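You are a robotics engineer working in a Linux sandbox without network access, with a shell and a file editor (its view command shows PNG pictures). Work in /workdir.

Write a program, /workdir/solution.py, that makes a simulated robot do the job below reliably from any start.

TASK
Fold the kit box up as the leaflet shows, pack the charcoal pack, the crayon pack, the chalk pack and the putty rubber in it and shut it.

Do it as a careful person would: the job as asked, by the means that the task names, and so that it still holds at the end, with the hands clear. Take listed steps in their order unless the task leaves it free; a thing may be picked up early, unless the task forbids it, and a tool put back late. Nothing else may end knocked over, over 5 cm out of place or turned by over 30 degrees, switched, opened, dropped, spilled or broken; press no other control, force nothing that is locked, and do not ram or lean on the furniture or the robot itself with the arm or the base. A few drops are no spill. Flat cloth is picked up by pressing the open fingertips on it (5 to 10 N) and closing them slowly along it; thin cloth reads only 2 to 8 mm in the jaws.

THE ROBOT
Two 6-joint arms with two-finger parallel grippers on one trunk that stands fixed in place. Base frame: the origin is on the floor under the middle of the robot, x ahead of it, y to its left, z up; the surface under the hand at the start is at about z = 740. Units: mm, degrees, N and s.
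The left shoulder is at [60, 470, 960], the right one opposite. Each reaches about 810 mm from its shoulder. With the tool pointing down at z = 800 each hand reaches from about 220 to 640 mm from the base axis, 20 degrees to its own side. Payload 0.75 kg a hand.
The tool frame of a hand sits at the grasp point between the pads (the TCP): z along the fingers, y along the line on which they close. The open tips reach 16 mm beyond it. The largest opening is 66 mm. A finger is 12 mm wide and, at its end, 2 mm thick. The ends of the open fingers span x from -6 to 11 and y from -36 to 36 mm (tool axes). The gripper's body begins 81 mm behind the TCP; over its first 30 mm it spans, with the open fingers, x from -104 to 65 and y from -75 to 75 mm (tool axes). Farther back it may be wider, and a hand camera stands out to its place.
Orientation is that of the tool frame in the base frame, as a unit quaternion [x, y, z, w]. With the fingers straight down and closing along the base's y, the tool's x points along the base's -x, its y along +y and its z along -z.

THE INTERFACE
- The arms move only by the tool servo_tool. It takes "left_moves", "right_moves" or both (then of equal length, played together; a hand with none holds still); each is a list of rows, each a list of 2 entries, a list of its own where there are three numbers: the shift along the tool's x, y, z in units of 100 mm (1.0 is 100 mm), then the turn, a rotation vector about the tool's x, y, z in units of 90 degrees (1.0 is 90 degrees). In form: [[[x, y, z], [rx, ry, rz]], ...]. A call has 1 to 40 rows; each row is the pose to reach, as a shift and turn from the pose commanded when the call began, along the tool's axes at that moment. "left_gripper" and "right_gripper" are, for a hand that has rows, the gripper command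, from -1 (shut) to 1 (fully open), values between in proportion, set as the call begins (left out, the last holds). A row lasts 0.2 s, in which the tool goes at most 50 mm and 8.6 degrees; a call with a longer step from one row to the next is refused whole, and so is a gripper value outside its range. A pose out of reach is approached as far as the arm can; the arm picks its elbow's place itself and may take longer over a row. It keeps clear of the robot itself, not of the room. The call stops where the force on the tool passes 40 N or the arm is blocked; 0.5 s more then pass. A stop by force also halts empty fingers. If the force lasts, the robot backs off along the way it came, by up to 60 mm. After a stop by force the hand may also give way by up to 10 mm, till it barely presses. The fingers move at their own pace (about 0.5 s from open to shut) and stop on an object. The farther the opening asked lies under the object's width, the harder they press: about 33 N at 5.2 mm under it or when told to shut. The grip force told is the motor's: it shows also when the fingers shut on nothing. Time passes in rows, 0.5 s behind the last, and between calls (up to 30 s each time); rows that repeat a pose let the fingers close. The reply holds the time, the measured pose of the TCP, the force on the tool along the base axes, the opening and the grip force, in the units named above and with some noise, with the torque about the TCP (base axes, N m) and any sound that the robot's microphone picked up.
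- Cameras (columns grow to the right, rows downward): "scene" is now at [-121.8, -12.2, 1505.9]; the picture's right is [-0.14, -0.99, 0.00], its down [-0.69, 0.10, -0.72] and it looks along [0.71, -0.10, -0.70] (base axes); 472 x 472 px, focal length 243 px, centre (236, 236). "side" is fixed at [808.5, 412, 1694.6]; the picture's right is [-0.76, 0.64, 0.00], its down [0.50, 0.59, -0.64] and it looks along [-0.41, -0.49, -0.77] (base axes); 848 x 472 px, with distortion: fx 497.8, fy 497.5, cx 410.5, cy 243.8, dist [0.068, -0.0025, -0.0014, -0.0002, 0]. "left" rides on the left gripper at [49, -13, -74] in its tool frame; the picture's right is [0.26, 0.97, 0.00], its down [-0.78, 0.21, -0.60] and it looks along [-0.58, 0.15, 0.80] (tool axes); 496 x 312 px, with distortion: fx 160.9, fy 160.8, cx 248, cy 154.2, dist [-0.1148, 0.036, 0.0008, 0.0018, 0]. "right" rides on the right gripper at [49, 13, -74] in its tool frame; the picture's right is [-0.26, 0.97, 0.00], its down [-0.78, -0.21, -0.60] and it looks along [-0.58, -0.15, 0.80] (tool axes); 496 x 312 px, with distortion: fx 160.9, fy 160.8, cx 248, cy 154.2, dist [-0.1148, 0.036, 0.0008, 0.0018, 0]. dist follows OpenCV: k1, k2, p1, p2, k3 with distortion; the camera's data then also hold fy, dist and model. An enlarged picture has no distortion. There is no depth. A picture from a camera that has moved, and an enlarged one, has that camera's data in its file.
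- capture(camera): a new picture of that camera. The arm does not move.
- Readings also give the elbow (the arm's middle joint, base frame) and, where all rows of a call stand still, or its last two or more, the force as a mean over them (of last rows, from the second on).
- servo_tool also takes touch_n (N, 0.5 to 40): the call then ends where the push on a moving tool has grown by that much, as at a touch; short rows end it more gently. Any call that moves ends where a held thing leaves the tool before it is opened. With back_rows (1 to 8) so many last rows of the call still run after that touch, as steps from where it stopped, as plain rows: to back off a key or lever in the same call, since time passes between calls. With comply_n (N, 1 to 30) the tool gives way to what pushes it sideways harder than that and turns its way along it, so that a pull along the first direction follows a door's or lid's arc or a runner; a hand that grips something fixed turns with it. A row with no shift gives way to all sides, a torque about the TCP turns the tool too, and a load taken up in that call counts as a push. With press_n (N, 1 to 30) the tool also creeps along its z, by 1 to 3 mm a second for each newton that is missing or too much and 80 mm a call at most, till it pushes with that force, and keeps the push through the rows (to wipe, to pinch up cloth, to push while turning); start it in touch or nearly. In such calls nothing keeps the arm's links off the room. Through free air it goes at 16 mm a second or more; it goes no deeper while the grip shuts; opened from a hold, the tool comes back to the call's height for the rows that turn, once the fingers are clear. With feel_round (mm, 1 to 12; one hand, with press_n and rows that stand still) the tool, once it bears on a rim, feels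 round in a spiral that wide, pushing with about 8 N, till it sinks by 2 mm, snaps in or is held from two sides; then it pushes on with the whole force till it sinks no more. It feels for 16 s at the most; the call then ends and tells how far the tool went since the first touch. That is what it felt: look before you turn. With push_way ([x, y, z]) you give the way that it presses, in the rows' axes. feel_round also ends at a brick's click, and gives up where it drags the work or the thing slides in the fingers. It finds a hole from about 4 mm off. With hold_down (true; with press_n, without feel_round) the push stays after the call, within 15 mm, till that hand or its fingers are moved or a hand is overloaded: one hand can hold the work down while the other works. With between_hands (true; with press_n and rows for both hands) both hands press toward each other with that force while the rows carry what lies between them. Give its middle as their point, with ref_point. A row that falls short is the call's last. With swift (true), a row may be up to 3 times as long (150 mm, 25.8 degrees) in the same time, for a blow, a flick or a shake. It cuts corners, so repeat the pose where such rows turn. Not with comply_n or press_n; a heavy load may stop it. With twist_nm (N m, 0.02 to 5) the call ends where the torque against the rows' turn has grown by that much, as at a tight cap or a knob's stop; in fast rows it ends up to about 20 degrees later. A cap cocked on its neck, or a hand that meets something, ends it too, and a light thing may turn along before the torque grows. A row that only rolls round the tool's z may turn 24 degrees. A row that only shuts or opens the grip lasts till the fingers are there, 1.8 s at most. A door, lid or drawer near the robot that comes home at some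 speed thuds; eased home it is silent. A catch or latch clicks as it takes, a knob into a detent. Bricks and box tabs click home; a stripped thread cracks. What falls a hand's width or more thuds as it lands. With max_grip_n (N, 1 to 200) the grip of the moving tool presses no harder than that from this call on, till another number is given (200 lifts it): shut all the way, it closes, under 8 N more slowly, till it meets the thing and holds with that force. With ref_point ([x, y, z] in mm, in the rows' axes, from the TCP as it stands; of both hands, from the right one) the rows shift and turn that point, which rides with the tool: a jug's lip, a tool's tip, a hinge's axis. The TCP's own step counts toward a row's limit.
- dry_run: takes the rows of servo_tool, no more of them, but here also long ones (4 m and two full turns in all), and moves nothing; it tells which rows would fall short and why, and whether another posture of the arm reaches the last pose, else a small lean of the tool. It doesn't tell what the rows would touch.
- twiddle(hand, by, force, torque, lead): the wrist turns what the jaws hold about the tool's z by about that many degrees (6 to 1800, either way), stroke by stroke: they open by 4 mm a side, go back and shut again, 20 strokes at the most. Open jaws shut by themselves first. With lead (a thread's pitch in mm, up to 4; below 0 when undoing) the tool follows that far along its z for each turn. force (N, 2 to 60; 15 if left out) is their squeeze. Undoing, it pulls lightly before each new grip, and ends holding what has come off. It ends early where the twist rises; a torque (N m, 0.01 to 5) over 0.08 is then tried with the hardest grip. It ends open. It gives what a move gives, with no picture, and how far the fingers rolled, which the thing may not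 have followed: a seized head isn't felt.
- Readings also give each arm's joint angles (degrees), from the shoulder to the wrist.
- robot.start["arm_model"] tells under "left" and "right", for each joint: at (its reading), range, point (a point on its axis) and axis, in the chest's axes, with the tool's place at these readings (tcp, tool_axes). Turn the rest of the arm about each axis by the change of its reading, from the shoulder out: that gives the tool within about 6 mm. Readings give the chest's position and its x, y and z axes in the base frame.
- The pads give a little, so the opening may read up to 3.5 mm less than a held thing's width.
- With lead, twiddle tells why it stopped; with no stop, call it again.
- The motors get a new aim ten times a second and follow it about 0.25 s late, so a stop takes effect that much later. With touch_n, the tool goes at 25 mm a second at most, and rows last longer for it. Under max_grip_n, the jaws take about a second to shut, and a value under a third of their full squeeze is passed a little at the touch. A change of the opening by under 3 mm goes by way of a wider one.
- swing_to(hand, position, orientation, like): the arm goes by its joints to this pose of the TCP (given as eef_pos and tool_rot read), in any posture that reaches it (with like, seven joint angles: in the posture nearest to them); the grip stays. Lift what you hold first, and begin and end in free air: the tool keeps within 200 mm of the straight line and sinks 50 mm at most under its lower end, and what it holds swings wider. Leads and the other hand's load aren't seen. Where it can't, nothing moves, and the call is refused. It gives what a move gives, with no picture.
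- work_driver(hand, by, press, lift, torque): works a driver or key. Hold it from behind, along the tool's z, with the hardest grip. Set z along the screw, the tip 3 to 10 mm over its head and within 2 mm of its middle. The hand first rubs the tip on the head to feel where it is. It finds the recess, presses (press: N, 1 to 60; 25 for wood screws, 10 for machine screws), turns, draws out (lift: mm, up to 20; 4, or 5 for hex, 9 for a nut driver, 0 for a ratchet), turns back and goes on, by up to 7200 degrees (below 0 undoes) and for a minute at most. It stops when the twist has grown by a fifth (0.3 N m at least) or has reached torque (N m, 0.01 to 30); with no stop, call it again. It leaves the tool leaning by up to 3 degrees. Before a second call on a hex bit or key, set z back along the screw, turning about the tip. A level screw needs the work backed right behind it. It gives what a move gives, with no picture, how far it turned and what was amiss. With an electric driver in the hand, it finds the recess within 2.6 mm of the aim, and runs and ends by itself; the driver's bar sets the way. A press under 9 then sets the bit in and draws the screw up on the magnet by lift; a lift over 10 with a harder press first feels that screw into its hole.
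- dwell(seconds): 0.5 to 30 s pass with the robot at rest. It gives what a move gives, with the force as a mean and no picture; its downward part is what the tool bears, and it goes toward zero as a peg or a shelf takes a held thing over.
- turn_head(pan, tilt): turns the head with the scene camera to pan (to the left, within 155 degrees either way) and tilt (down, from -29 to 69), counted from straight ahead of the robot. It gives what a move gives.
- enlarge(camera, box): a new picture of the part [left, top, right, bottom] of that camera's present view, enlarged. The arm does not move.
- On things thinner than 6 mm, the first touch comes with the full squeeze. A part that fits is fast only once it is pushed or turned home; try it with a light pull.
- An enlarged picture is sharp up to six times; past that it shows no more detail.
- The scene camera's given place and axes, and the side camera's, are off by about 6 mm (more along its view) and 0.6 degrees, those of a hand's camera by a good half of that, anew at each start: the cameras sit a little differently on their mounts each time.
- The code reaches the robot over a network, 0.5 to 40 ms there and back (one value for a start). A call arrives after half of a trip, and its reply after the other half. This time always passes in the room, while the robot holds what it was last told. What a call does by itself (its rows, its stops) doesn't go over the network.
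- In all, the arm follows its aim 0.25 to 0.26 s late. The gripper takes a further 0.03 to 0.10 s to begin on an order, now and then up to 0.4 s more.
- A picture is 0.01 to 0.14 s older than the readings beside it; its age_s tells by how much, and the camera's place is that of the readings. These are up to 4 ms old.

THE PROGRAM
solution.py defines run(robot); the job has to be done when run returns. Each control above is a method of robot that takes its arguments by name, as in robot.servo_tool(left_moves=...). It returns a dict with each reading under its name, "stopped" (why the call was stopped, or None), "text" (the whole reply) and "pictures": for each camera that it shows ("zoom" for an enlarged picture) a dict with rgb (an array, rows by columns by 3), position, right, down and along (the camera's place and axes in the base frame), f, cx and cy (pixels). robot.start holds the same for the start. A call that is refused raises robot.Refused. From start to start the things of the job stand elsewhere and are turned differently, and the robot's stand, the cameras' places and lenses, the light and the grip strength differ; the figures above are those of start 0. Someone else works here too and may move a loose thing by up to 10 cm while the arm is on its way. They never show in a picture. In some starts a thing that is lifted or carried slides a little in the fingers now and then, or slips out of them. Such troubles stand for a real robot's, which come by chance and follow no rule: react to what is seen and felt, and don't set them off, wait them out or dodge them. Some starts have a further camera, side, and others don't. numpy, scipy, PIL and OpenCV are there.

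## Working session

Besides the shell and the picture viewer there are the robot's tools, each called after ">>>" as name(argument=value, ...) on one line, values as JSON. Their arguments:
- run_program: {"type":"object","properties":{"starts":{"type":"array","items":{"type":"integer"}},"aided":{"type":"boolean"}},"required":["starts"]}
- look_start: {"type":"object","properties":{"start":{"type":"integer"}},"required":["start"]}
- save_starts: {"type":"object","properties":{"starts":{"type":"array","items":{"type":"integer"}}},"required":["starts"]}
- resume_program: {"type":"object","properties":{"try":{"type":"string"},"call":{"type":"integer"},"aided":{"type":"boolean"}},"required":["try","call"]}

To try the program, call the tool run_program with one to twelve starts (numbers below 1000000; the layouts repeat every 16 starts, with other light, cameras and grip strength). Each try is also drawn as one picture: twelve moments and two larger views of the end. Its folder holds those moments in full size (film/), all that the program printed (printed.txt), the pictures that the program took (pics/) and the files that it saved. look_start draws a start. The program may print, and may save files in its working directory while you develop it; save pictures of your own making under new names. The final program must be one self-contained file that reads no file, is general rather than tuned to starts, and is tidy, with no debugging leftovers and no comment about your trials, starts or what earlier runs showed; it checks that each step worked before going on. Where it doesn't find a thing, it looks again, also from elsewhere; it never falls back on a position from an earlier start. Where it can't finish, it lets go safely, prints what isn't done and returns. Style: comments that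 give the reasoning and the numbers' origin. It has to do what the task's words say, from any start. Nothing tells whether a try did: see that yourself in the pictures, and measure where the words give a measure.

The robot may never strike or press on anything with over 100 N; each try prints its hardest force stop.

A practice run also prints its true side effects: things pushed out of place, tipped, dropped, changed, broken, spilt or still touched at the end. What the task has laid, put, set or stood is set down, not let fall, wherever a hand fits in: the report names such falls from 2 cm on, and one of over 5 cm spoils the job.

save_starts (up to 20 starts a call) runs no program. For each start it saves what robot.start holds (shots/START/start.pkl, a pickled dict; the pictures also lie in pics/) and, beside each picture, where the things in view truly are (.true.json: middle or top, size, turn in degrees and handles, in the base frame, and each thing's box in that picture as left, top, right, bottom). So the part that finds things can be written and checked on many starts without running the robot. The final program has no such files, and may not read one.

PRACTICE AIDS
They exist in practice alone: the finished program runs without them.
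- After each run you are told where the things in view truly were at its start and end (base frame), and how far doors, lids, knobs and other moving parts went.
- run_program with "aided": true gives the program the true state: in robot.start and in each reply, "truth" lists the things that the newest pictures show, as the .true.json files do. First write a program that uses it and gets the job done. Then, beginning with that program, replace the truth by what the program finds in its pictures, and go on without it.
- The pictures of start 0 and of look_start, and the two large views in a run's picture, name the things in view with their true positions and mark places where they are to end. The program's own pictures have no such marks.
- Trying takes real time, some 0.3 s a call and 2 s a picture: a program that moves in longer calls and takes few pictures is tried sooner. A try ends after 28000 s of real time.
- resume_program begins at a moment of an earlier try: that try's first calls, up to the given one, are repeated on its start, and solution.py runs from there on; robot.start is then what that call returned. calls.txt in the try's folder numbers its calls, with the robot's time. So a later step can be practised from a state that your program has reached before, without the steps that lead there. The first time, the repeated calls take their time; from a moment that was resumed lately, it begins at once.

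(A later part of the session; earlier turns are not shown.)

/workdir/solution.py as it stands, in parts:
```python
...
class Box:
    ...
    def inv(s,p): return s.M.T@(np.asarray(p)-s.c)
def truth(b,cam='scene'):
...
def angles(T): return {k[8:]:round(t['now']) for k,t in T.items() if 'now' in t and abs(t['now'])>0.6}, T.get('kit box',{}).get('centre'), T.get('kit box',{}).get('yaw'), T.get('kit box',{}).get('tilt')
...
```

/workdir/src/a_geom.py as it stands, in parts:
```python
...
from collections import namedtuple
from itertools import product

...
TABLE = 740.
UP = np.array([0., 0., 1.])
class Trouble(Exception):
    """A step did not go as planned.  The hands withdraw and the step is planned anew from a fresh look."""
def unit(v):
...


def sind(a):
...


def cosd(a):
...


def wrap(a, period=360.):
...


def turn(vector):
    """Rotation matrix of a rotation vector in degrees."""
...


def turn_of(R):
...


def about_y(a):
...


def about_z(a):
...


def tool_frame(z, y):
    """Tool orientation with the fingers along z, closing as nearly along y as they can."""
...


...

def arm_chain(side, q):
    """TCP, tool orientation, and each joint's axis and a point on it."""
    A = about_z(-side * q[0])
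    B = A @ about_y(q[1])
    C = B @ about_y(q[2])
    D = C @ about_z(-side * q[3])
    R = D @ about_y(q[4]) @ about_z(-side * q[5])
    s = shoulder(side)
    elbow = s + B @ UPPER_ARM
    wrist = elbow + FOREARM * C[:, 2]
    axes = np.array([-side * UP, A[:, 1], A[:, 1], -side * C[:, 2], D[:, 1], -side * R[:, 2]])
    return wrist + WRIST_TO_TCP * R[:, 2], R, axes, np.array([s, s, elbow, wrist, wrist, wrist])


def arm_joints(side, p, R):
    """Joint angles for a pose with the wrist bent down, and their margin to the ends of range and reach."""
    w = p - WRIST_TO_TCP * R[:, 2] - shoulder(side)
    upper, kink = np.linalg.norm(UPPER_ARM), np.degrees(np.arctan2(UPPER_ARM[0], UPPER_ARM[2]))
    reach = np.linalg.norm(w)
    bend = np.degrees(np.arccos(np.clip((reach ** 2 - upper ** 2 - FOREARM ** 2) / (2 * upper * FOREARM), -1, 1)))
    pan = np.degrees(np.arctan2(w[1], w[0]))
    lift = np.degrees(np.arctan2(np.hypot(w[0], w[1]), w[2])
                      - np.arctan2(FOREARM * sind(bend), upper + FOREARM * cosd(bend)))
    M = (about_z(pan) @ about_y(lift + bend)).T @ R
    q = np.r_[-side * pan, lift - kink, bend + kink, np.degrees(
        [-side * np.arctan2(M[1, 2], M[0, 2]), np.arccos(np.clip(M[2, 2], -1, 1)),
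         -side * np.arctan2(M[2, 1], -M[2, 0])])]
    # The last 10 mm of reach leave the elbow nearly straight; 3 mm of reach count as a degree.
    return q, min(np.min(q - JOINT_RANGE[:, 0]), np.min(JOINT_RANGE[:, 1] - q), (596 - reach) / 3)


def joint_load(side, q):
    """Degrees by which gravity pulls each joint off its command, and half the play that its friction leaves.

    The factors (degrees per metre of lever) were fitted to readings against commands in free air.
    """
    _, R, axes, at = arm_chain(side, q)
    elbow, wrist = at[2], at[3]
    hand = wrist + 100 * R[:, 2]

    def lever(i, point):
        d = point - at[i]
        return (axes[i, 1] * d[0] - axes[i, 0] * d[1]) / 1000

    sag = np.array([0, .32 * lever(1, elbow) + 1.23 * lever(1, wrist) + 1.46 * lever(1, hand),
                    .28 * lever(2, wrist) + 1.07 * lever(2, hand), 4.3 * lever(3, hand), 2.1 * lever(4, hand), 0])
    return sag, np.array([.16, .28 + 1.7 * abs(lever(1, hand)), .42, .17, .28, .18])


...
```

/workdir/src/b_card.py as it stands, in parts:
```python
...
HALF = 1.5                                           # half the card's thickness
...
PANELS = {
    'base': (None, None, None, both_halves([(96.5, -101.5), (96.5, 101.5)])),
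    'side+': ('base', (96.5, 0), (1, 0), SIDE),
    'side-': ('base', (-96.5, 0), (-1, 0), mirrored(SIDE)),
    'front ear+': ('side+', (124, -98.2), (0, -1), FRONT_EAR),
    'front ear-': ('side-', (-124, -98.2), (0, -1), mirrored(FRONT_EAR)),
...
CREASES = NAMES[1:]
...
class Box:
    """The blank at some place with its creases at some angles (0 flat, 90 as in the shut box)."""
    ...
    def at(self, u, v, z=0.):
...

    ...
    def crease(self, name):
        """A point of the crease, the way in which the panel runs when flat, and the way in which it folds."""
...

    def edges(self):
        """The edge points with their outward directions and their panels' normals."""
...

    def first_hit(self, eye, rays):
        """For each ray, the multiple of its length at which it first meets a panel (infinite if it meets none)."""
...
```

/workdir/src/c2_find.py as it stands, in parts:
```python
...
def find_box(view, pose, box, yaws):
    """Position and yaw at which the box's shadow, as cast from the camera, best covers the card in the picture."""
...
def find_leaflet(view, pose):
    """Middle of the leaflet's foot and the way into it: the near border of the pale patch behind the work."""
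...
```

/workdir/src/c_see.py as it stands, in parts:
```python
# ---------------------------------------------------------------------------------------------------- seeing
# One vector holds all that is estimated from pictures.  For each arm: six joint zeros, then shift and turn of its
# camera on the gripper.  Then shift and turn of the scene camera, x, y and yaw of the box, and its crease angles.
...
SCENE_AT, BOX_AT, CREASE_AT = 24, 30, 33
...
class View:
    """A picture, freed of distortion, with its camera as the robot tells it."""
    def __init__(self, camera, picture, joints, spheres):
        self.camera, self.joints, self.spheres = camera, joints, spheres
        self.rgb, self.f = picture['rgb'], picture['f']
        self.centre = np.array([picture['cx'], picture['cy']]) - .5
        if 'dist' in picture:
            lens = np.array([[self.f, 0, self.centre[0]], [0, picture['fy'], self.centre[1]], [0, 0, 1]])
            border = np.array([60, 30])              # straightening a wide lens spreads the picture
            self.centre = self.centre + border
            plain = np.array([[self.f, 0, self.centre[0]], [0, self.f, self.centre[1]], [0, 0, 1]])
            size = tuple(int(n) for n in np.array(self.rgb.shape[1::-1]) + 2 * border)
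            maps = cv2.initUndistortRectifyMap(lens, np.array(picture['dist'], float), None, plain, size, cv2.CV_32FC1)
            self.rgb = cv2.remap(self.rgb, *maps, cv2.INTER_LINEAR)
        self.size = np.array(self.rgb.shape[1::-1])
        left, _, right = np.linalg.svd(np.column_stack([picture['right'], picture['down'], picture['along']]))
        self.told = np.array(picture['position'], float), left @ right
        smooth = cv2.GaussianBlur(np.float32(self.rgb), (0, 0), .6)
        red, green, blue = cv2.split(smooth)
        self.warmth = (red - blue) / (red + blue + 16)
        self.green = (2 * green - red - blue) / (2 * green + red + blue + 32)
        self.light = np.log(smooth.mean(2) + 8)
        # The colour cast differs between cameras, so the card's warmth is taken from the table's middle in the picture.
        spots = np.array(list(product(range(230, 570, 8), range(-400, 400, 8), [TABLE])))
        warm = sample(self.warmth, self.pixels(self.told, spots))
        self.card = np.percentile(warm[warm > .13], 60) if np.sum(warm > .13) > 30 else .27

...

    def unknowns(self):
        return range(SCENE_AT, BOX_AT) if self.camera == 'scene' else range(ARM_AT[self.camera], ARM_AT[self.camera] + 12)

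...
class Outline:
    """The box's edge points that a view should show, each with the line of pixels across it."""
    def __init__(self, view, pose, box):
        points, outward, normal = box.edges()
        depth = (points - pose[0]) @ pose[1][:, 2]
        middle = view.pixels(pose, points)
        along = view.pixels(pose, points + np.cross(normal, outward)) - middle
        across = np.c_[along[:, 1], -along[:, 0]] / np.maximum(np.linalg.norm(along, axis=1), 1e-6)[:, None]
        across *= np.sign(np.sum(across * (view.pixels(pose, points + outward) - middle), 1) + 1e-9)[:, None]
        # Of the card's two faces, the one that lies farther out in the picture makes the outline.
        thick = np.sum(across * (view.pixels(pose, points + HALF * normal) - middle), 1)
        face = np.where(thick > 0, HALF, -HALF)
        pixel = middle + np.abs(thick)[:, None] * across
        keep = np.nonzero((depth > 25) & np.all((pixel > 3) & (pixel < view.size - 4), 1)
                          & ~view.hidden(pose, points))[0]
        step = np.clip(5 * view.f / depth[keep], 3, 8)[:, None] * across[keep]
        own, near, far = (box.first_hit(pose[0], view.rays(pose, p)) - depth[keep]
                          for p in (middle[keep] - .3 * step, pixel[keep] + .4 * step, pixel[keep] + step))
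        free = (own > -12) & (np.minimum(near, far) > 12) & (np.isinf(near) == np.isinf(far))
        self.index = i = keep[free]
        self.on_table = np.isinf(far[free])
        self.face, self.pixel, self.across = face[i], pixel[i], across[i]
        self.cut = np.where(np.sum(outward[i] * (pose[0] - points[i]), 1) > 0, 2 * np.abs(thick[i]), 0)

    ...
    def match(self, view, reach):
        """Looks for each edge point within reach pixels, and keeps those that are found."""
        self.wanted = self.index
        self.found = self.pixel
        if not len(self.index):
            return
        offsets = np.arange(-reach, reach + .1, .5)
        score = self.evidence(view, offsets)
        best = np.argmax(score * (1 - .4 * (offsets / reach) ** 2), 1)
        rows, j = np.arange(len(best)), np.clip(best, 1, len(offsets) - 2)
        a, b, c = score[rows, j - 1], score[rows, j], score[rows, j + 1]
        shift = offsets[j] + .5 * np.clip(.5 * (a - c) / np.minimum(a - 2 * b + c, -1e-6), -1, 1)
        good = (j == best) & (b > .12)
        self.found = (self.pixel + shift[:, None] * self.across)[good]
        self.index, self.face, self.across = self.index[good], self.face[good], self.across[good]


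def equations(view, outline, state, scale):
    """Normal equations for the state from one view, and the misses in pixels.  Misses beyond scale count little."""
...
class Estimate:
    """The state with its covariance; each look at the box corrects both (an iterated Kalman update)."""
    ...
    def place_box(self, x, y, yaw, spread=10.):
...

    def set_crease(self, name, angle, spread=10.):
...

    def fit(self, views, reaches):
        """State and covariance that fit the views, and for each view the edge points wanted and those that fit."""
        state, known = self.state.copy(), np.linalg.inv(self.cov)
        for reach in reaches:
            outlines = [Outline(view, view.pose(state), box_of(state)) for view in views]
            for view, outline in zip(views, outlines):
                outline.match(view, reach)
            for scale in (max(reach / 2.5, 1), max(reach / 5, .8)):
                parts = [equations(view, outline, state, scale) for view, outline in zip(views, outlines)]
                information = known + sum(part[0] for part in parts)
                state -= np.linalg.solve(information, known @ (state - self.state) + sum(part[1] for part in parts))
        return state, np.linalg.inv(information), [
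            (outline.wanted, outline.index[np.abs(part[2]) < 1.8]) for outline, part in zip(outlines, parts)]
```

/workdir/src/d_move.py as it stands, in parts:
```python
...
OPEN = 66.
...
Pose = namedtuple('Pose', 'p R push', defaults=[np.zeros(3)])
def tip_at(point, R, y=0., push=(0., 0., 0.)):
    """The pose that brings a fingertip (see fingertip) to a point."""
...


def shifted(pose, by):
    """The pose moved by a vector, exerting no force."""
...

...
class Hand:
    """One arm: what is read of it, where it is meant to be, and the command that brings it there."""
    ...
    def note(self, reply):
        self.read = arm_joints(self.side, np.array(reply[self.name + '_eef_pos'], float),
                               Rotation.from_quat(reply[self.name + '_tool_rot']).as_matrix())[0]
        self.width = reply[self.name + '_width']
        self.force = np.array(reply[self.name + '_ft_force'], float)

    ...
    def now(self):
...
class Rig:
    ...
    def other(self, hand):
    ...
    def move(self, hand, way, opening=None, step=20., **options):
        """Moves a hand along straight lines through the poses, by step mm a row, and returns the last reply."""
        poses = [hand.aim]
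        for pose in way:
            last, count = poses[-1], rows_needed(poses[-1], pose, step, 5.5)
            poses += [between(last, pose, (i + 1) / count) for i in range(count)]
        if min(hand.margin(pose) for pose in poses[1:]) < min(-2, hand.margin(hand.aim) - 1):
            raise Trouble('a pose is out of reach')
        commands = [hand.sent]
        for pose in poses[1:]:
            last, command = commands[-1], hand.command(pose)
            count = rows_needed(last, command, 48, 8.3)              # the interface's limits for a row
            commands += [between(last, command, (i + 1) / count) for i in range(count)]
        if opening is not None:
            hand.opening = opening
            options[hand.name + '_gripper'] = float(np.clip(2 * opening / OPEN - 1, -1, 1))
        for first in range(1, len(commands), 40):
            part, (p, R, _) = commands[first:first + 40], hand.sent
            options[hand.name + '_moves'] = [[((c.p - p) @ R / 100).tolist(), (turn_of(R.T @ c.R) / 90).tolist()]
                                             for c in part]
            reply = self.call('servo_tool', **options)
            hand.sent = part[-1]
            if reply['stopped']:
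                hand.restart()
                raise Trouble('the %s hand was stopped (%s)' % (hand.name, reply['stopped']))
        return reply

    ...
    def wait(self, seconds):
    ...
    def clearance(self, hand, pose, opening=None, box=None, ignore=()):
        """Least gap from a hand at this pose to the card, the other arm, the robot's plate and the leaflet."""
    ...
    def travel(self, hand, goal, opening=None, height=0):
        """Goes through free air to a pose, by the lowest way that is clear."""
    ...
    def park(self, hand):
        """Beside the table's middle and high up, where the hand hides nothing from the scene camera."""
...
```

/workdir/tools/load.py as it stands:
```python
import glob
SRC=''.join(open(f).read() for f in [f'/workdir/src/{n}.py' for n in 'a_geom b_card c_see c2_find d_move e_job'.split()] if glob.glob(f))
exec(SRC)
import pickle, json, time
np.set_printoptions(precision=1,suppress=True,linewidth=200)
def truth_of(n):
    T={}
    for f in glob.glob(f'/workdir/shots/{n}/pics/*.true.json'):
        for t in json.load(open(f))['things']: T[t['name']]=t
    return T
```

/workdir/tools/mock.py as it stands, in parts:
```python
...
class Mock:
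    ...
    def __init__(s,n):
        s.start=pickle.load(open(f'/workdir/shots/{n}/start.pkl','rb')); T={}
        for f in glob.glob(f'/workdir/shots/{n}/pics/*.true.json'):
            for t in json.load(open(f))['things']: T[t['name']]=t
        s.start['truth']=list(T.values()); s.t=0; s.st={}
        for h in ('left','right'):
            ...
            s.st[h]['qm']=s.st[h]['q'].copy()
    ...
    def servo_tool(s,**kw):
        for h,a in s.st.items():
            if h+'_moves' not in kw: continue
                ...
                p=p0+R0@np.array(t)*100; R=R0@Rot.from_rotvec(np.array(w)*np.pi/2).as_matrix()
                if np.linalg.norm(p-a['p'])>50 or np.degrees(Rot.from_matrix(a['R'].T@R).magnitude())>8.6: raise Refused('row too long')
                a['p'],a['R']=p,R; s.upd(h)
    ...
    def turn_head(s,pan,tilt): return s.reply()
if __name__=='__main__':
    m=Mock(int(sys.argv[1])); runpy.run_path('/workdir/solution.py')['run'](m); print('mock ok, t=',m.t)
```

```bash
cd /workdir; python - <<'E'
s=open('/workdir/src/c_see.py').read()
s=s.replace('''    def unknowns(self):''','''    def moved(self, joints, spheres):
        """This hand camera's view as it would be from other joint readings, for planning (the picture is the old one)."""
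        side, view = 1 if self.camera == 'left' else -1, copy(self)
        (p0, R0), (p, R) = arm_chain(side, self.joints)[:2], arm_chain(side, joints)[:2]
        view.joints, view.spheres = joints, spheres
        view.told = p + R @ R0.T @ (self.told[0] - p0), R @ R0.T @ self.told[1]
        return view

    def unknowns(self):''')
s=s.replace('''        self.face, self.pixel, self.across = face[i], pixel[i], across[i]
''','''        self.face, self.pixel, self.across, self.found = face[i], pixel[i], across[i], pixel[i]
''').replace('''        self.found = self.pixel
''','')
s=s.replace('''    def fit(self, views, reaches):''','''    def promise(self, view):
        """The information that a view is expected to give.  Edges before card show less well than before the table."""
        outline = Outline(view, view.pose(self.state), self.box)
        outline.keep(outline.on_table | (outline.index % 4 == 0))
        return equations(view, outline, self.state, 1.5)[0]

    def fit(self, views, reaches):''')
s=s.replace('''        self.found = (self.pixel + shift[:, None] * self.across)[good]
        self.index, self.face, self.across = self.index[good], self.face[good], self.across[good]
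''','''        self.found = self.pixel + shift[:, None] * self.across
        self.keep(good)

    def keep(self, which):
        self.index, self.face, self.across, self.found = (
            values[which] for values in (self.index, self.face, self.across, self.found))
''')
open('/workdir/src/c_see.py','w').write(s)
s=open('/workdir/src/a_geom.py').read()
s=s.replace('from itertools import product','from copy import copy\nfrom itertools import product')
open('/workdir/src/a_geom.py','w').write(s)
E
cat > src/d2_look.py <<'E'
# ---------------------------------------------------------------------------------------------------- looking
class Watcher(Rig):
    """Keeps the estimate of the box and of the arms' calibration up to date."""

    def __init__(self, robot):
        super().__init__(robot)
        self.dice = np.random.default_rng(0)
        self.last_view = {hand.name: self.view_of(hand.name, robot.start['pictures'][hand.name]) for hand in self.hands}

    def view_of(self, camera, picture):
        spheres = [np.concatenate(part) for part in zip(*(hand.spheres() for hand in self.hands))]
        return View(camera, picture, None if camera == 'scene' else self.hands[camera == 'right'].read, spheres)

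    def picture(self, camera):
        self.last_view[camera] = self.view_of(camera, self.call('capture', camera=camera)['pictures'][camera])
        return self.last_view[camera]

    def close_up(self, points):
        """An enlarged scene picture of the part that holds these points."""
        whole = self.last_view['scene']
        pixels = whole.pixels(whole.pose(self.known.state), points)
        half = min(np.ptp(pixels, axis=0).max() / 2 + 6, whole.size.min() / 2)
        middle = np.clip((pixels.min(0) + pixels.max(0)) / 2, half, whole.size - half)
        reply = self.call('enlarge', camera='scene', box=[int(n) for n in np.r_[middle - half, middle + half]])
        return self.view_of('scene', reply['pictures']['zoom'])

    def viewpoints(self, hand, targets, count):
        """Poses, drawn at random, from which the hand's camera looks at one of the targets."""
        view = self.last_view[hand.name]
        p, R = arm_chain(hand.side, view.joints)[:2]
        eye, axes = (view.told[0] - p) @ R, R.T @ view.told[1]
        poses = []
        for _ in range(40 * count):
            R = turn(np.r_[self.dice.normal(0, 17, 2), 0]) @ about_z(self.dice.uniform(0, 360)) @ about_y(170)
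            # The fingers fill the picture's lower middle, so the target is put above them.
            sight = axes @ unit([self.dice.uniform(-.3, .3), -.15, 1]) * self.dice.uniform(190, 290)
            pose = Pose(targets[self.dice.integers(len(targets))] - R @ (eye + sight), R)
            if pose.p[2] > TABLE + 85 and hand.margin(pose) > 6 and self.clearance(hand, pose) > 45:
                poses.append(pose)
                if len(poses) == count:
                    break
        return poses

    def survey(self, hand, targets, count):
        """Takes hand camera pictures from where they tell most about what is not known yet."""
        information, views = np.linalg.inv(self.known.cov), []
        options = []
        for pose in self.viewpoints(hand, targets, 14 + 4 * count):
            joints = arm_joints(hand.side, pose.p, pose.R)[0]
            view = self.last_view[hand.name].moved(joints - hand.zero, [np.concatenate(part) for part in zip(
                hand.spheres(pose), self.other(hand).spheres())])
            options.append((pose, joints, self.known.promise(view)))
        while options and len(views) < count:
            worth = [np.linalg.slogdet(information + gain)[1] - np.abs(joints - hand.joints).max() / 150
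                     for _, joints, gain in options]
            pose, _, gain = options.pop(int(np.argmax(worth)))
            information = information + gain
            self.travel(hand, pose, height=85)
            views.append(self.picture(hand.name))
        return views

    def update(self, views, reaches):
        """Corrects the estimate by the views, if most of the outline against the table is where the fit puts it."""
        state, cov, outlines = self.known.fit(views, reaches)
        wanted, fitting = (sum(len(pair[i]) for pair in outlines) for i in (0, 1))
        if fitting < max(30, .35 * wanted):
            return False
        self.known.state, self.known.cov = state, cov
        return True

    def overview(self):
        """Finds the box anywhere on the table, with the arms out of the way."""
        for hand in self.hands:
            self.park(hand)
        for tilt in (55, 45, 65):
            self.call('turn_head', pan=0, tilt=tilt)
            view = self.picture('scene')
            pose, box = view.pose(self.known.state), self.known.box
            yaws = box.yaw + np.arange(-48, 49, 3) if self.box_found else np.arange(-180, 180, 3)
            cover, place = find_box(view, pose, box, yaws)
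            if cover > .6:
                self.known.place_box(*place)
                self.box_found = True
                self.leaflet = self.leaflet or find_leaflet(view, pose)
                return view
        raise Trouble('the box is not to be seen')

    def calibrate(self):
        """The flat blank is a known pattern: views of it give the joints' zeros and the cameras' places."""
        self.overview()
        box = self.known.box
        views = [self.close_up(box.edges()[0])]
        for hand in self.hands:
            views += self.survey(hand, [box.at(u, v) for u in (-70, 70) for v in (-120, 0, 150, 300)], 6)
            self.park(hand)
        if not self.update(views, (40, 30, 20, 12, 8, 5, 3)):
            raise Trouble('the pictures do not fit the blank')


E
cat > src/e_job.py <<'E'
# ---------------------------------------------------------------------------------------------------- folding
CARD_TOP = 2 * HALF


class Folder(Watcher):

    def best(self, plans, ignore=()):
        """Of plans (hand, poses, opening, ...), the one with most room to joint limits and obstacles."""
        def worth(plan):
            hand, poses, opening = plan[:3]
            margin = min(hand.margin(pose) for pose in poses)
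            if margin < 0:
                return margin - 100
            return min(margin, 14) + min(min(self.clearance(hand, pose, opening, ignore=ignore) for pose in poses), 25)
        scored = [worth(plan) for plan in plans]
        if max(scored) < -20:
            raise Trouble('no hand can get there')
        return plans[int(np.argmax(scored))]

    def drag(self, x, y, yaw):
        """Slides the box to a place under two fingertips, which hold better on the card than it does on the table."""
        box = self.known.box
        goal = Box(x, y, box.yaw + wrap(yaw - box.yaw), box.angles)
        stages = [Box(*(box.origin + (goal.origin - box.origin) * k)[:2], box.yaw + (goal.yaw - box.yaw) * k, box.angles)
                  for k in np.linspace(0, 1, 4)]
        plans = []
        for hand, v, heading, lean in product(self.hands, (-30, 30, 250), range(0, 360, 45), (0, 15, -15, 30, -30)):
            R = about_z(heading) @ about_y(180 + lean)
            plans.append((hand, [tip_at(b.at(0, v, CARD_TOP), b.axes @ R, push=-14 * UP) for b in stages], OPEN))
        plans.sort(key=lambda plan: -min(14, *(plan[0].margin(pose) for pose in plan[1])) - 20 * abs(plan[1][0].R[2, 2]))
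        hand, way, _ = next(plan for plan in plans if self.clearance(plan[0], plan[1][0], OPEN, ignore=('base', 'lid')) > 5)
        self.park(self.other(hand))
        self.travel(hand, shifted(way[0], 70 * UP), OPEN)
        self.move(hand, [shifted(way[0], 8 * UP), shifted(way[0], 0), way[0]], step=12)
        self.move(hand, way[1:], step=12)
        self.move(hand, [shifted(way[-1], 0), shifted(way[-1], 70 * UP)])
        self.known.place_box(*goal.origin[:2], goal.yaw)
        return hand

    def squeeze(self, name, width, spots, goal):
        box = self.known.box
        point, out, _ = box.crease(name)
        along, angle = np.cross(UP, out), box.angles[name]
        inset = np.clip(60 - width * cosd(angle), 7, 30)
        most = 45.

        def span(angle, tilt):
            """The opening at which the outer finger holds the panel at this angle."""
            up_finger = width * sind(angle - tilt) - inset * sind(tilt)
            return inset * cosd(tilt) + width * cosd(angle - tilt) + HALF * sind(angle - tilt) - .07 * max(up_finger, 0)

        def poser(spot, flip, lean):
            def pose(tilt, opening, force=0.):
                R = tool_frame(out * sind(tilt) - UP * cosd(tilt), flip * (out * cosd(tilt) + UP * sind(tilt)))
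                return tip_at(point + spot * along - inset * out + HALF * UP, R @ about_y(lean), -flip * opening / 2, -force * UP)
            return pose

        plans = [(hand, [pose(0, OPEN), pose(most, 50), pose(most, 10)], 50, pose, lean) for hand in self.hands
                 for spot, flip, lean in product(spots, (1, -1), (0, 12, -12)) for pose in [poser(spot, flip, lean)]]
        hand, _, _, pose, lean = self.best(plans, ignore=(name, PANELS[name][0]))
        self.park(self.other(hand))
        first = -2 if angle < 8 else 0
        self.travel(hand, shifted(pose(first, OPEN), 75 * UP), OPEN)
        self.move(hand, [shifted(pose(first, OPEN), 10 * UP)])
        self.trace(hand, 'hover', name)
        self.move(hand, [pose(first, OPEN), pose(first, OPEN, 17)], step=4)
        self.trace(hand, 'pressed', name)
        # close upright
        opening = OPEN
        target = max(span(angle, 0) - 1, 0)
        while True:
            self.move(hand, [pose(first, target, 17)] * 4, target - 4, max_grip_n=11)
            self.trace(hand, 'closed %.1f' % target, name)
            if hand.width > target - 2 or target < span(100, 0) + 4:
                break
            target = hand.width - 5
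        for tilt in np.linspace(0, most, 6)[1:]:
            wanted = max(span(100 + (goal - 100) * tilt / most, tilt), hand.width - 7, 0)
            free = hand.width < hand.opening + 1.5
            self.move(hand, [pose(tilt, wanted if free else hand.width - 1, 17)] * 2, wanted if abs(wanted - hand.opening) > 3 else None,
                      max_grip_n=11 if angle < 40 else 16)
            self.trace(hand, 'tilt %.0f wanted %.1f' % (tilt, wanted), name)
        self.wait(8)
        self.trace(hand, 'held', name, True)
        for opening in np.linspace(hand.width, OPEN, int((OPEN - hand.width) / 14) + 2)[1:]:
            self.move(hand, [pose(most, opening, 8)], opening)
        self.trace(hand, 'opened', name)
        self.move(hand, [pose(most, OPEN), shifted(pose(most, OPEN), 60 * unit(UP - pose(most, OPEN).R[:, 2]))])
        return hand

E
cat > tools/dev.py <<'E'
# ---- development only
import pickle, time, os
np.set_printoptions(precision=1, suppress=True, linewidth=200)
TRUE_NAMES = {'side+': 'right side', 'side-': 'left side', 'front ear+': 'right front ear', 'front ear-': 'left front ear',
              'back ear+': 'right back ear', 'back ear-': 'left back ear', 'front': 'front wall', 'top': 'wall top',
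              'inner': 'inner wall', 'back': 'back wall', 'lid': 'lid', 'wing+': 'right lid wing', 'wing-': 'left lid wing', 'flap': 'lid flap'}
BASE = Job if 'Job' in globals() else Folder


class Dev(BASE):
    def __init__(s, robot, resume=None):
        s.n = 0; s.truth = {}; s.t = 0; s.marks = {}; s.log = []
        if resume:
            run, mark = resume
            import glob
            d = pickle.load(open(glob.glob(f'/workdir/runs/{run}_*/marks.pkl')[0] if '_' not in run else f'/workdir/runs/{run}/marks.pkl', 'rb'))
            s.marks = {k: v for k, v in d.items() if k <= mark}; st = pickle.loads(d[mark])
            s.robot = robot; s.known = Estimate(); s.known.__dict__.update(st.pop('known'))
            s.hands = Hand('left', s.known), Hand('right', s.known)
            for h, v in zip(s.hands, st.pop('hands')):
                h.__dict__.update(v); h.aim = Pose(*h.aim); h.sent = Pose(*h.sent)
            s.last_view = {}
            for k, v in st.pop('last_view').items():
                s.last_view[k] = View.__new__(View); s.last_view[k].__dict__.update(v)
            s.__dict__.update(st); s.n = mark
        else:
            super().__init__(robot); s.take(robot.start)
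        s.t0 = time.time()

    def mark(s, text=''):
        st = {k: v for k, v in s.__dict__.items() if k not in ('robot', 'marks', 'log', 't0')}
        st['known'] = s.known.__dict__
        st['hands'] = [{k: tuple(v) if k in ('aim', 'sent') else v for k, v in h.__dict__.items() if k != 'known'} for h in s.hands]
        st['last_view'] = {k: {a: b for a, b in v.__dict__.items() if a not in ('rgb', 'warmth', 'green', 'light')} for k, v in s.last_view.items()}
        s.marks[s.n] = pickle.dumps(st); pickle.dump(s.marks, open('marks.pkl', 'wb'))
        print(f'== MARK {s.n} t={s.t:.0f} real={time.time()-s.t0:.0f} {text}')

    def take(s, r):
        s.t = r.get('t', s.t)
        for t in r.get('truth') or []: s.truth[t['name']] = dict(t, n=s.n)
        extra = [l for l in r['text'].split('\n') if any(w in l for w in ('sound', 'click', 'hear', 'thud'))]
        if extra: print('SOUND', s.n, extra)
        if r.get('stopped'): print('STOP', s.n, r['stopped'])

    def call(s, control, **kw):
        s.n += 1
        try: r = super().call(control, **kw)
        except s.robot.Refused as e:
            print('REFUSED', s.n, control, str(e)[:150]); raise
        s.take(r); return r

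    def view_of(s, camera, picture):
        v = super().view_of(camera, picture); v.n = s.n; v.source = picture; return v

    def update(s, views, reaches):
        rec = dict(n=s.n, state=s.known.state.copy(), cov=s.known.cov.copy(), reaches=reaches, truth=dict(s.truth),
                   views=[(v.camera, v.source, v.joints, v.spheres) for v in views])
        ok = super().update(views, reaches)
        rec['after'] = s.known.state.copy(); pickle.dump(rec, open(f'look{s.n:04d}.pkl', 'wb'))
        s.compare('update %s' % ok, views[0].n); return ok

    def true_angle(s, name):
        t = s.truth.get('kit box ' + TRUE_NAMES[name]); return t and (t['now'], t['n'])

    def compare(s, text, since=0):
        b = s.known.box; t = s.truth.get('kit box'); out = f'[{s.n}] {text} box {b.origin[:2]} {b.yaw:.1f}'
        if t: out += f" true {t['centre'][:2]} {t['yaw']} tilt {t['tilt']}"
        for k in CREASES:
            a = s.true_angle(k); a = a[0] if a and a[1] >= since else None
            if abs(b.angles[k]) > 1.5 and a is not None or (a is not None and abs(a) > 1.5): out += f' | {k} {b.angles[k]:.0f}/{a:.0f}'
        print(out)

    def peek(s, point, half=90, cam='side'):
        if cam == 'side' and not hasattr(s, 'side'):
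            s.side = None
        c = s.side if cam == 'side' and s.side else None
        if c is None: return s.close_up(np.array([point - half, point + half]))
        d = point - c['position']; z = d @ c['along']; u = c['cx'] + c['f'] * (d @ c['right']) / z; v = c['cy'] + c['f'] * (d @ c['down']) / z
        k = c['f'] * half / z; H, W = c['shape']
        s.call('enlarge', camera='side', box=[int(max(0, u - k * W / H)), int(max(0, v - k)), int(min(W, u + k * W / H)), int(min(H, v + k))])

    def trace(s, hand, text, name=None, picture=False):
        b = s.known.box; now = hand.now; extra = ''
        if picture or PEEK:
            s.peek(now.p)
            for k in ([name] if isinstance(name, str) else name or []):
                a = s.true_angle(k); extra += f' {k}={a[0]:.0f}' if a and a[1] == s.n else f' {k}=?'
            t = s.truth.get('kit box')
            if t and t['n'] == s.n: extra += f" box {t['centre']} {t['yaw']} {t['tilt']}"
        print(f'[{s.n}] {hand.name[0]} {text}: err', (now.p - hand.aim.p) @ b.axes, 'rot', turn_of(now.R @ hand.aim.R.T) @ b.axes,
              'F', hand.force @ b.axes, f'w {hand.width}' + extra)

    def sync_truth(s, *names):
        for k in names:
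            a = s.true_angle(k)
            if a: s.known.set_crease(k, a[0], 3)

PEEK = False
def begin(robot, resume=None):
    d = Dev(robot, resume)
    c = robot.start.get('pictures', {}).get('side')
    if c and not resume: d.side = dict({k: np.array(v) for k, v in c.items() if k != 'rgb'}, shape=c['rgb'].shape[:2])
    return d
E
cat > tools/build.sh <<'E'
#!/bin/bash
cd /workdir; cat src/a_geom.py src/b_card.py src/c_see.py src/c2_find.py src/d_move.py src/d2_look.py src/e_*.py "$@" > solution.py; python -m py_compile solution.py
E
chmod +x tools/build.sh
sed -i "s/d_move e_job/d_move d2_look e_job/" tools/load.py
cat > tools/x1.py <<'E'
def run(robot):
    global PEEK
    d = begin(robot)
    d.calibrate(); print(d.known.state[:30], d.leaflet); d.mark('calibrated')
    h = d.drag(385, 80, 180); d.mark('dragged')
    box = d.known.box; views = []
    for hand in (h, d.other(h)):
        views += d.survey(hand, [box.at(u, v) for u in (-70, 70) for v in (-120, 0, 150, 300)], 3); d.park(hand)
    d.update(views, (20, 12, 8, 5, 3)); print(d.known.state[:30]); d.mark('looked')
    for i in range(3):
        h = d.squeeze('side+', 53, (-30, 0, 30), 150)
        views = d.survey(h, [d.known.box.at(96, 0, 20)], 2); d.sync_truth('side+')
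        d.known.place_box(*d.known.state[BOX_AT:CREASE_AT], 6)
        d.update(views, (12, 8, 5, 3)); d.mark('side+')
E
tools/build.sh tools/dev.py tools/x1.py
cat > tools/mock2.py <<'E'
"""kinematic stand-in with a flat-shaded rendering: catches crashes before a real try"""
import sys, pickle, json, glob, runpy, numpy as np, cv2, os
from scipy.spatial.transform import Rotation as Rot
G={}; exec(open('/workdir/solution.py').read(),G)
class Refused(Exception): pass
class Mock:
    Refused=Refused
    def __init__(s,n):
        s.start=pickle.load(open(f'/workdir/shots/{n}/start.pkl','rb')); s.t=0; s.st={}; s.mount={}; s.calls=0
        T={t['name']:t for f in glob.glob(f'/workdir/shots/{n}/pics/*.true.json') for t in json.load(open(f))['things']}
        s.box=G['Box'](*T['kit box']['centre'][:2],T['kit box']['yaw'],{}); s.follow=None
        for h,side in (('left',1),('right',-1)):
            p,R=np.array(s.start[h+'_eef_pos']),Rot.from_quat(s.start[h+'_tool_rot']).as_matrix(); q=G['arm_joints'](side,p,R)[0]
            cp,cR=G['arm_chain'](side,q-G['joint_load'](side,q)[0])[:2]; s.st[h]=dict(p=cp,R=cR,w=66.,qm=q,side=side)
            c=s.start['pictures'][h]; s.mount[h]=((np.array(c['position'])-p)@R,R.T@np.column_stack([c['right'],c['down'],c['along']]))
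    def upd(s,h):
        a=s.st[h]; q,m=G['arm_joints'](a['side'],a['p'],a['R'])
        if m<-4: print('!! limit',h,q,m)
        sag,f=G['joint_load'](a['side'],q); a['qm']=np.clip(a['qm'],q+sag-f,q+sag+f)
    def pose(s,h): return G['arm_chain'](s.st[h]['side'],s.st[h]['qm'])[:2]
    def reply(s):
        s.calls+=1; r=dict(s.start); r['t']=s.t; r['text']=''; r['pictures']={}
        for h,a in s.st.items():
            p,R=s.pose(h); low=min((p+R@np.array([2.5,k*a['w']/2,16]))[2] for k in (-1,1)); d=max(0,743-low)
            r[h+'_eef_pos']=(p+[0,0,d]).tolist(); r[h+'_tool_rot']=Rot.from_matrix(R).as_quat().tolist(); r[h+'_width']=a['w']; r[h+'_ft_force']=[0,0,d]
        return r
    def swing_to(s,hand,position,orientation,like=None):
        a=s.st[hand]; a['p']=np.array(position); a['R']=Rot.from_quat(orientation).as_matrix(); s.upd(hand); s.t+=1; return s.reply()
    def servo_tool(s,**kw):
        for h,a in s.st.items():
            if h+'_moves' not in kw: continue
            p0,R0=a['p'],a['R']; assert 1<=len(kw[h+'_moves'])<=40
            for t,w in kw[h+'_moves']:
                p=p0+R0@np.array(t)*100; R=R0@Rot.from_rotvec(np.array(w)*np.pi/2).as_matrix()
                if np.linalg.norm(p-a['p'])>50 or np.degrees(Rot.from_matrix(a['R'].T@R).magnitude())>8.6: raise Refused('row too long')
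                a['p'],a['R']=p,R; s.upd(h)
            if h+'_gripper' in kw: a['w']=(kw[h+'_gripper']+1)*33
            n=len(kw[h+'_moves'])
        s.t+=.5+.2*n; return s.reply()
    def draw(s,c):
        import gc
        if s.follow is None: s.follow=[o for o in gc.get_objects() if isinstance(o,G['Rig'])][0]
        box=s.follow.known.box if s.follow.box_found and s.calls>12 else s.box
        H,W=c['rgb'].shape[:2]; im=np.zeros((H,W,3),np.uint8); im[:]=(90,110,135); A=np.column_stack([c['right'],c['down'],c['along']])
        uv=np.stack(np.meshgrid(np.arange(W)+.5,np.arange(H)+.5),-1).reshape(-1,2); rays=np.c_[(uv-[c['cx'],c['cy']])/c['f'],np.ones(len(uv))]@A.T
        im.reshape(-1,3)[np.isfinite(box.first_hit(np.array(c['position']),rays))]=(170,135,95)
        return dict({k:v for k,v in c.items() if k not in('dist','fy')},rgb=im)
    def capture(s,camera):
        r=s.reply(); c=dict(s.start['pictures'][camera])
        if camera in s.st:
            p,R=s.pose(camera); A=R@s.mount[camera][1]; c.update(position=p+R@s.mount[camera][0],right=A[:,0],down=A[:,1],along=A[:,2])
        r['pictures']={camera:s.draw(c)}; return r
    def enlarge(s,camera,box):
        r=s.reply(); c=dict(s.start['pictures'][camera]); k=c['rgb'].shape[1]/(box[2]-box[0])
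        c.update(f=c['f']*k,cx=(c['cx']-box[0])*k,cy=(c['cy']-box[1])*k); r['pictures']={'zoom':s.draw(c)}; return r
    def dwell(s,seconds): s.t+=seconds; return s.reply()
    def turn_head(s,pan,tilt): return s.reply()
if __name__=='__main__':
    os.makedirs('/tmp/mock',exist_ok=True); os.chdir('/tmp/mock')
    m=Mock(int(sys.argv[1])); G['run'](m); print('mock ok, t=',m.t,'calls',m.calls)
E
time python tools/mock2.py 4 2>&1 | tail -30
```

```text
[96] l closed -4.0: err [  8.  -11.1   1. ] rot [-2.2 -1.6 -0.1] F [ 0.   0.  16.4] w 0.0
[97] l tilt 9 wanted 0.0: err [ 7.6 -9.7  1.1] rot [-2.  -1.5 -0.1] F [ 0.  0. 16.] w 0.0
[98] l tilt 18 wanted 0.0: err [ 7.1 -8.8  1. ] rot [-1.8 -1.3 -0.1] F [ 0.   0.  15.6] w 0.0
[99] l tilt 27 wanted 0.0: err [ 6.4 -7.9  1. ] rot [-1.7 -1.2 -0.1] F [ 0.   0.  15.5] w 0.0
[100] l tilt 36 wanted 0.0: err [ 5.8 -7.2  1. ] rot [-1.6 -1.  -0.1] F [ 0.   0.  15.5] w 0.0
[101] l tilt 45 wanted 0.0: err [ 5.4 -6.5  1. ] rot [-1.5 -0.9 -0.1] F [ 0.   0.  15.7] w 0.0
[103] l held: err [ 5.4 -6.5  1. ] rot [-1.5 -0.9 -0.1] F [ 0.   0.  15.7] w 0.0 side+=?
[108] l opened: err [ 2.2 -3.   1.2] rot [-0.7 -0.4 -0. ] F [0.  0.  7.9] w 66.0
[113] update True box [385.4  80.4] -179.8
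== MARK 113 t=265 real=14 side+
[115] l hover: err [-0.  0.  0.] rot [ 0.  0. -0.] F [0. 0. 0.] w 66.0
[116] l pressed: err [  6.4 -10.5   2.6] rot [-2.  -1.2  0. ] F [ 0.   0.  16.5] w 66.0
[117] l closed 59.0: err [  7.  -11.2   2.3] rot [-2.2 -1.4 -0.1] F [ 0.   0.  16.6] w 54.99671380143094
[118] l closed 50.0: err [  7.2 -11.2   2.1] rot [-2.2 -1.4 -0.1] F [ 0.   0.  16.5] w 45.99671380143094
[119] l closed 41.0: err [  7.3 -11.2   1.9] rot [-2.2 -1.4 -0.1] F [ 0.   0.  16.5] w 36.99671380143094
[120] l closed 32.0: err [  7.4 -11.2   1.7] rot [-2.2 -1.5 -0.1] F [ 0.   0.  16.4] w 27.996713801430943
[121] l closed 23.0: err [  7.6 -11.1   1.5] rot [-2.2 -1.5 -0.1] F [ 0.   0.  16.4] w 18.996713801430943
[122] l closed 14.0: err [  7.7 -11.1   1.3] rot [-2.2 -1.5 -0.1] F [ 0.   0.  16.4] w 9.996713801430941
[123] l closed 5.0: err [  7.8 -11.1   1.1] rot [-2.2 -1.6 -0.1] F [ 0.   0.  16.4] w 0.9967138014309409
[124] l closed -4.0: err [  8.  -11.    0.9] rot [-2.2 -1.6 -0.1] F [ 0.   0.  16.4] w 0.0
[125] l tilt 9 wanted 0.0: err [ 7.6 -9.7  1. ] rot [-2.  -1.5 -0.1] F [ 0.   0.  15.9] w 0.0
[126] l tilt 18 wanted 0.0: err [ 7.  -8.8  0.9] rot [-1.8 -1.3 -0.1] F [ 0.   0.  15.6] w 0.0
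[127] l tilt 27 wanted 0.0: err [ 6.4 -7.9  0.9] rot [-1.7 -1.2 -0.1] F [ 0.   0.  15.4] w 0.0
[128] l tilt 36 wanted 0.0: err [ 5.8 -7.2  0.9] rot [-1.6 -1.  -0.1] F [ 0.   0.  15.5] w 0.0
[129] l tilt 45 wanted 0.0: err [ 5.4 -6.5  0.9] rot [-1.5 -0.9 -0.1] F [ 0.   0.  15.6] w 0.0
[131] l held: err [ 5.4 -6.5  0.9] rot [-1.5 -0.9 -0.1] F [ 0.   0.  15.6] w 0.0 side+=?
[136] l opened: err [ 2.2 -3.   1.2] rot [-0.7 -0.4 -0. ] F [0.  0.  7.8] w 66.0
[141] update True box [385.9  81.1] -179.8
== MARK 141 t=306 real=15 side+
mock ok, t= 306.20000000000016 calls 141
real	0m16.457s
user	0m23.074s
sys	0m0.668s
```

>>> run_program(starts=[4], aided=true)

```text
start 4: the program ran to its end; ended at 334 s after 125 calls; force stops 0; side effects: none; picture: runs/022_start4/film.png
truly, at the start (base frame, mm): kit box middle [412.0, 35.0, 741.0], turned -165.0 degrees; charcoal pack middle [512.0, 430.0, 749.0], turned -65.0 degrees; kit box inside top [413.0, 33.0, 743.0], turned -165.0 degrees; crayon pack middle [650.0, 365.0, 748.0], turned 138.0 degrees; chalk pack middle [631.0, -557.0, 750.0], turned 45.0 degrees; putty rubber middle [500.0, -499.0, 749.0], turned 42.0 degrees; kit box front wall middle [378.0, 158.0, 741.0], turned to -0.0 degrees (shut 90.0, open 0.0); kit box wall top middle [370.0, 187.0, 741.0], turned to -0.0 degrees (shut 90.0, open 0.0); kit box right lid wing middle [371.0, -241.0, 741.0], turned to 0.0 degrees (shut 90.0, open 0.0); kit box right back ear middle [328.0, -121.0, 741.0], turned to 0.0 degrees (shut 90.0, open 0.0); kit box inner wall middle [362.0, 215.0, 741.0], turned to 0.0 degrees (shut 90.0, open 0.0); kit box lid middle [479.0, -207.0, 741.0], turned to 0.0 degrees (shut 90.0, open 0.0); kit box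 left front ear middle [497.0, 190.0, 741.0], turned to -0.0 degrees (shut 90.0, open 0.0); kit box back wall middle [447.0, -89.0, 741.0], turned to -0.0 degrees (shut 90.0, open 0.0); kit box right front ear middle [260.0, 125.0, 741.0], turned to -0.0 degrees (shut 90.0, open 0.0); kit box left side middle [531.0, 68.0, 741.0], turned to 0.0 degrees (shut 90.0, open 0.0)
truly, at the end (base frame, mm): kit box middle [431.0, 55.0, 741.0], turned -172.0 degrees; charcoal pack middle [512.0, 430.0, 749.0], turned -65.0 degrees; kit box inside top [431.0, 54.0, 743.0], turned -172.0 degrees; crayon pack middle [650.0, 365.0, 748.0], turned 138.0 degrees; chalk pack middle [631.0, -557.0, 750.0], turned 45.0 degrees; putty rubber middle [500.0, -499.0, 749.0], turned 42.0 degrees; kit box wall top middle [409.0, 212.0, 742.0], turned to -0.0 degrees (shut 90.0, open 0.0); kit box inner wall middle [405.0, 241.0, 742.0], turned to -0.0 degrees (shut 90.0, open 0.0); kit box front wall middle [413.0, 182.0, 742.0], turned to 0.1 degrees (shut 90.0, open 0.0); kit box right front ear middle [291.0, 164.0, 742.0], turned to 0.8 degrees (shut 90.0, open 0.0); kit box right side middle [309.0, 38.0, 741.0], turned to -0.0 degrees (shut 90.0, open 0.0); kit box left front ear middle [535.0, 199.0, 742.0], turned to 0.1 degrees (shut 90.0, open 0.0); kit box left side middle [553.0, 73.0, 742.0], turned to 0.1 degrees (shut 90.0, open 0.0); kit box back wall middle [449.0, -72.0, 742.0], turned to 0.1 degrees (shut 90.0, open 0.0); kit box right back ear middle [328.0, -88.0, 742.0], turned to 0.1 degrees (shut 90.0, open 0.0); kit box left back ear middle [571.0, -53.0, 742.0], turned to 0.0 degrees (shut 90.0, open 0.0)
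truly, parts that move: kit box front wall turns from 90 (shut) to 0 (open) degrees: -0 at the start, -0 to 0.2 on the way, 0.1 at the end; kit box wall top turns from 90 (shut) to 0 (open) degrees: -0 at the start, -0 to -0 on the way, -0 at the end; kit box right lid wing turns from 90 (shut) to 0 (open) degrees: 0 at the start, 0 to 0.1 on the way, 0.1 at the end; kit box right back ear turns from 90 (shut) to 0 (open) degrees: 0 at the start, 0 to 0.1 on the way, 0.1 at the end; kit box inner wall turns from 90 (shut) to 0 (open) degrees: 0 at the start, 0 to 0 on the way, -0 at the end; kit box lid turns from 90 (shut) to 0 (open) degrees: 0 at the start, -0.1 to 0 on the way, 0 at the end; kit box left front ear turns from 90 (shut) to 0 (open) degrees: -0 at the start, -0 to 0.1 on the way, 0.1 at the end; kit box back wall turns from 90 (shut) to 0 (open) degrees: -0 at the start, -0 to 0.2 on the way, 0.1 at the end
t 0
== MARK 75 t=225 real=236 side+
[78] l hover: err [-4.8  7.8 11.2] rot [1.7 1.3 0.1] F [-1.1  1.8  3.3] w 65.7
[79] l pressed: err [-0.1  2.4  1. ] rot [ 0.4  0.4 -0.4] F [-2.3  3.2  5.7] w 65.8
[80] l closed 59.0: err [0.5 2.1 1.1] rot [-0.  -0.1 -0.4] F [ 5.7 -6.2  9.2] w 54.6
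[81] l closed 49.6: err [3.  1.9 1. ] rot [-0.  -0.1 -0.2] F [ 8.9 -7.   9.6] w 49.4
[82] l tilt 9 wanted 42.4: err [1.1 2.5 0.8] rot [ 0.4  0.2 -0.3] F [ 5.2 -4.8  7.1] w 42.2
[83] l tilt 18 wanted 35.2: err [2.3 3.  1.6] rot [ 0.5 -0.5 -0.2] F [ 6.9 -5.6  8.6] w 34.9
[84] l tilt 27 wanted 27.9: err [2.6 3.1 1.4] rot [ 0.5 -0.4 -0.3] F [ 9.3 -7.2 10.1] w 26.0
[85] l tilt 36 wanted 19.0: err [2.4 3.5 1.5] rot [ 0.5 -0.2 -0.2] F [10.  -6.8  9.1] w 17.1
[86] l tilt 45 wanted 10.1: err [1.7 4.7 2. ] rot [ 0.8 -0.1 -0.2] F [10.6 -7.3  9.4] w 9.2
[88] l held: err [0.5 5.  2.1] rot [ 0.8 -0.1 -0.2] F [ 6.2 -3.7  9. ] w 9.2 side+=0 box [411.0, 65.0, 741.0] -167.0 0
[93] l opened: err [-2.4  4.1  3.6] rot [1.  0.6 0.1] F [-8.8  6.  -5.7] w 66.2
[98] update False box [385.  80.] -180.0 true [413.0, 63.0] -167.0 tilt 0
== MARK 98 t=276 real=299 side+
[101] l hover: err [-5.4  6.8 11.5] rot [1.6 1.3 0.1] F [-1.5  2.6  1.7] w 66.2
[102] l pressed: err [-0.3  2.1  0.9] rot [ 0.5  0.4 -0.6] F [-2.8  6.1  7.4] w 66.2
[103] l closed 59.0: err [0.4 1.4 1.1] rot [ 0.3  0.3 -0.4] F [ 4.5 -4.2  6. ] w 55.2
[104] l closed 50.2: err [1.4 1.  1. ] rot [ 0.2 -0.1 -0.1] F [ 5.  -5.4  9.1] w 48.0
[105] l closed 43.0: err [3.1 2.  1.2] rot [ 0.3 -0.2 -0.1] F [ 6.1 -3.7  7.9] w 41.0
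[106] l closed 36.0: err [3.1 2.4 1.3] rot [ 0.2 -0.5  0. ] F [ 4.1 -0.3  7.8] w 33.8
[107] l closed 28.8: err [3.9 2.5 1.3] rot [ 0.4 -0.5 -0.3] F [ 5.5 -4.3  9. ] w 27.7
[108] l tilt 9 wanted 20.7: err [3.2 2.8 0.8] rot [ 0.4 -0.  -0.5] F [ 6.4 -5.1  7.3] w 20.5
[109] l tilt 18 wanted 13.5: err [4.1 3.  1.3] rot [ 0.6 -0.4 -0.3] F [ 9.2 -5.4  8.6] w 12.2
[110] l tilt 27 wanted 5.2: err [3.2 4.1 3. ] rot [ 0.7 -0.6 -0.3] F [10.3 -7.1 12.6] w 10.7
[111] l tilt 36 wanted 3.7: err [0.2 3.8 0.8] rot [0.8 0.3 0. ] F [ 7.  -5.6  5.9] w 4.3
[112] l tilt 45 wanted 0.0: err [0.5 4.7 1.8] rot [0.7 0.  0. ] F [ 9.4 -5.4  8.8] w 0.0
[114] l held: err [-1.1  5.2  1.9] rot [0.7 0.1 0.2] F [ 5.5 -4.2  8. ] w 0.0 side+=-0 box [431.0, 55.0, 742.0] -172.0 0
[119] l opened: err [-2.   4.9  3. ] rot [1.  0.5 0.3] F [-8.   6.8 -4.6] w 66.2
[125] update False box [385.  80.] -180.0 true [431.0, 55.0] -172.0 tilt 0
== MARK 125 t=334 real=370 side+
```

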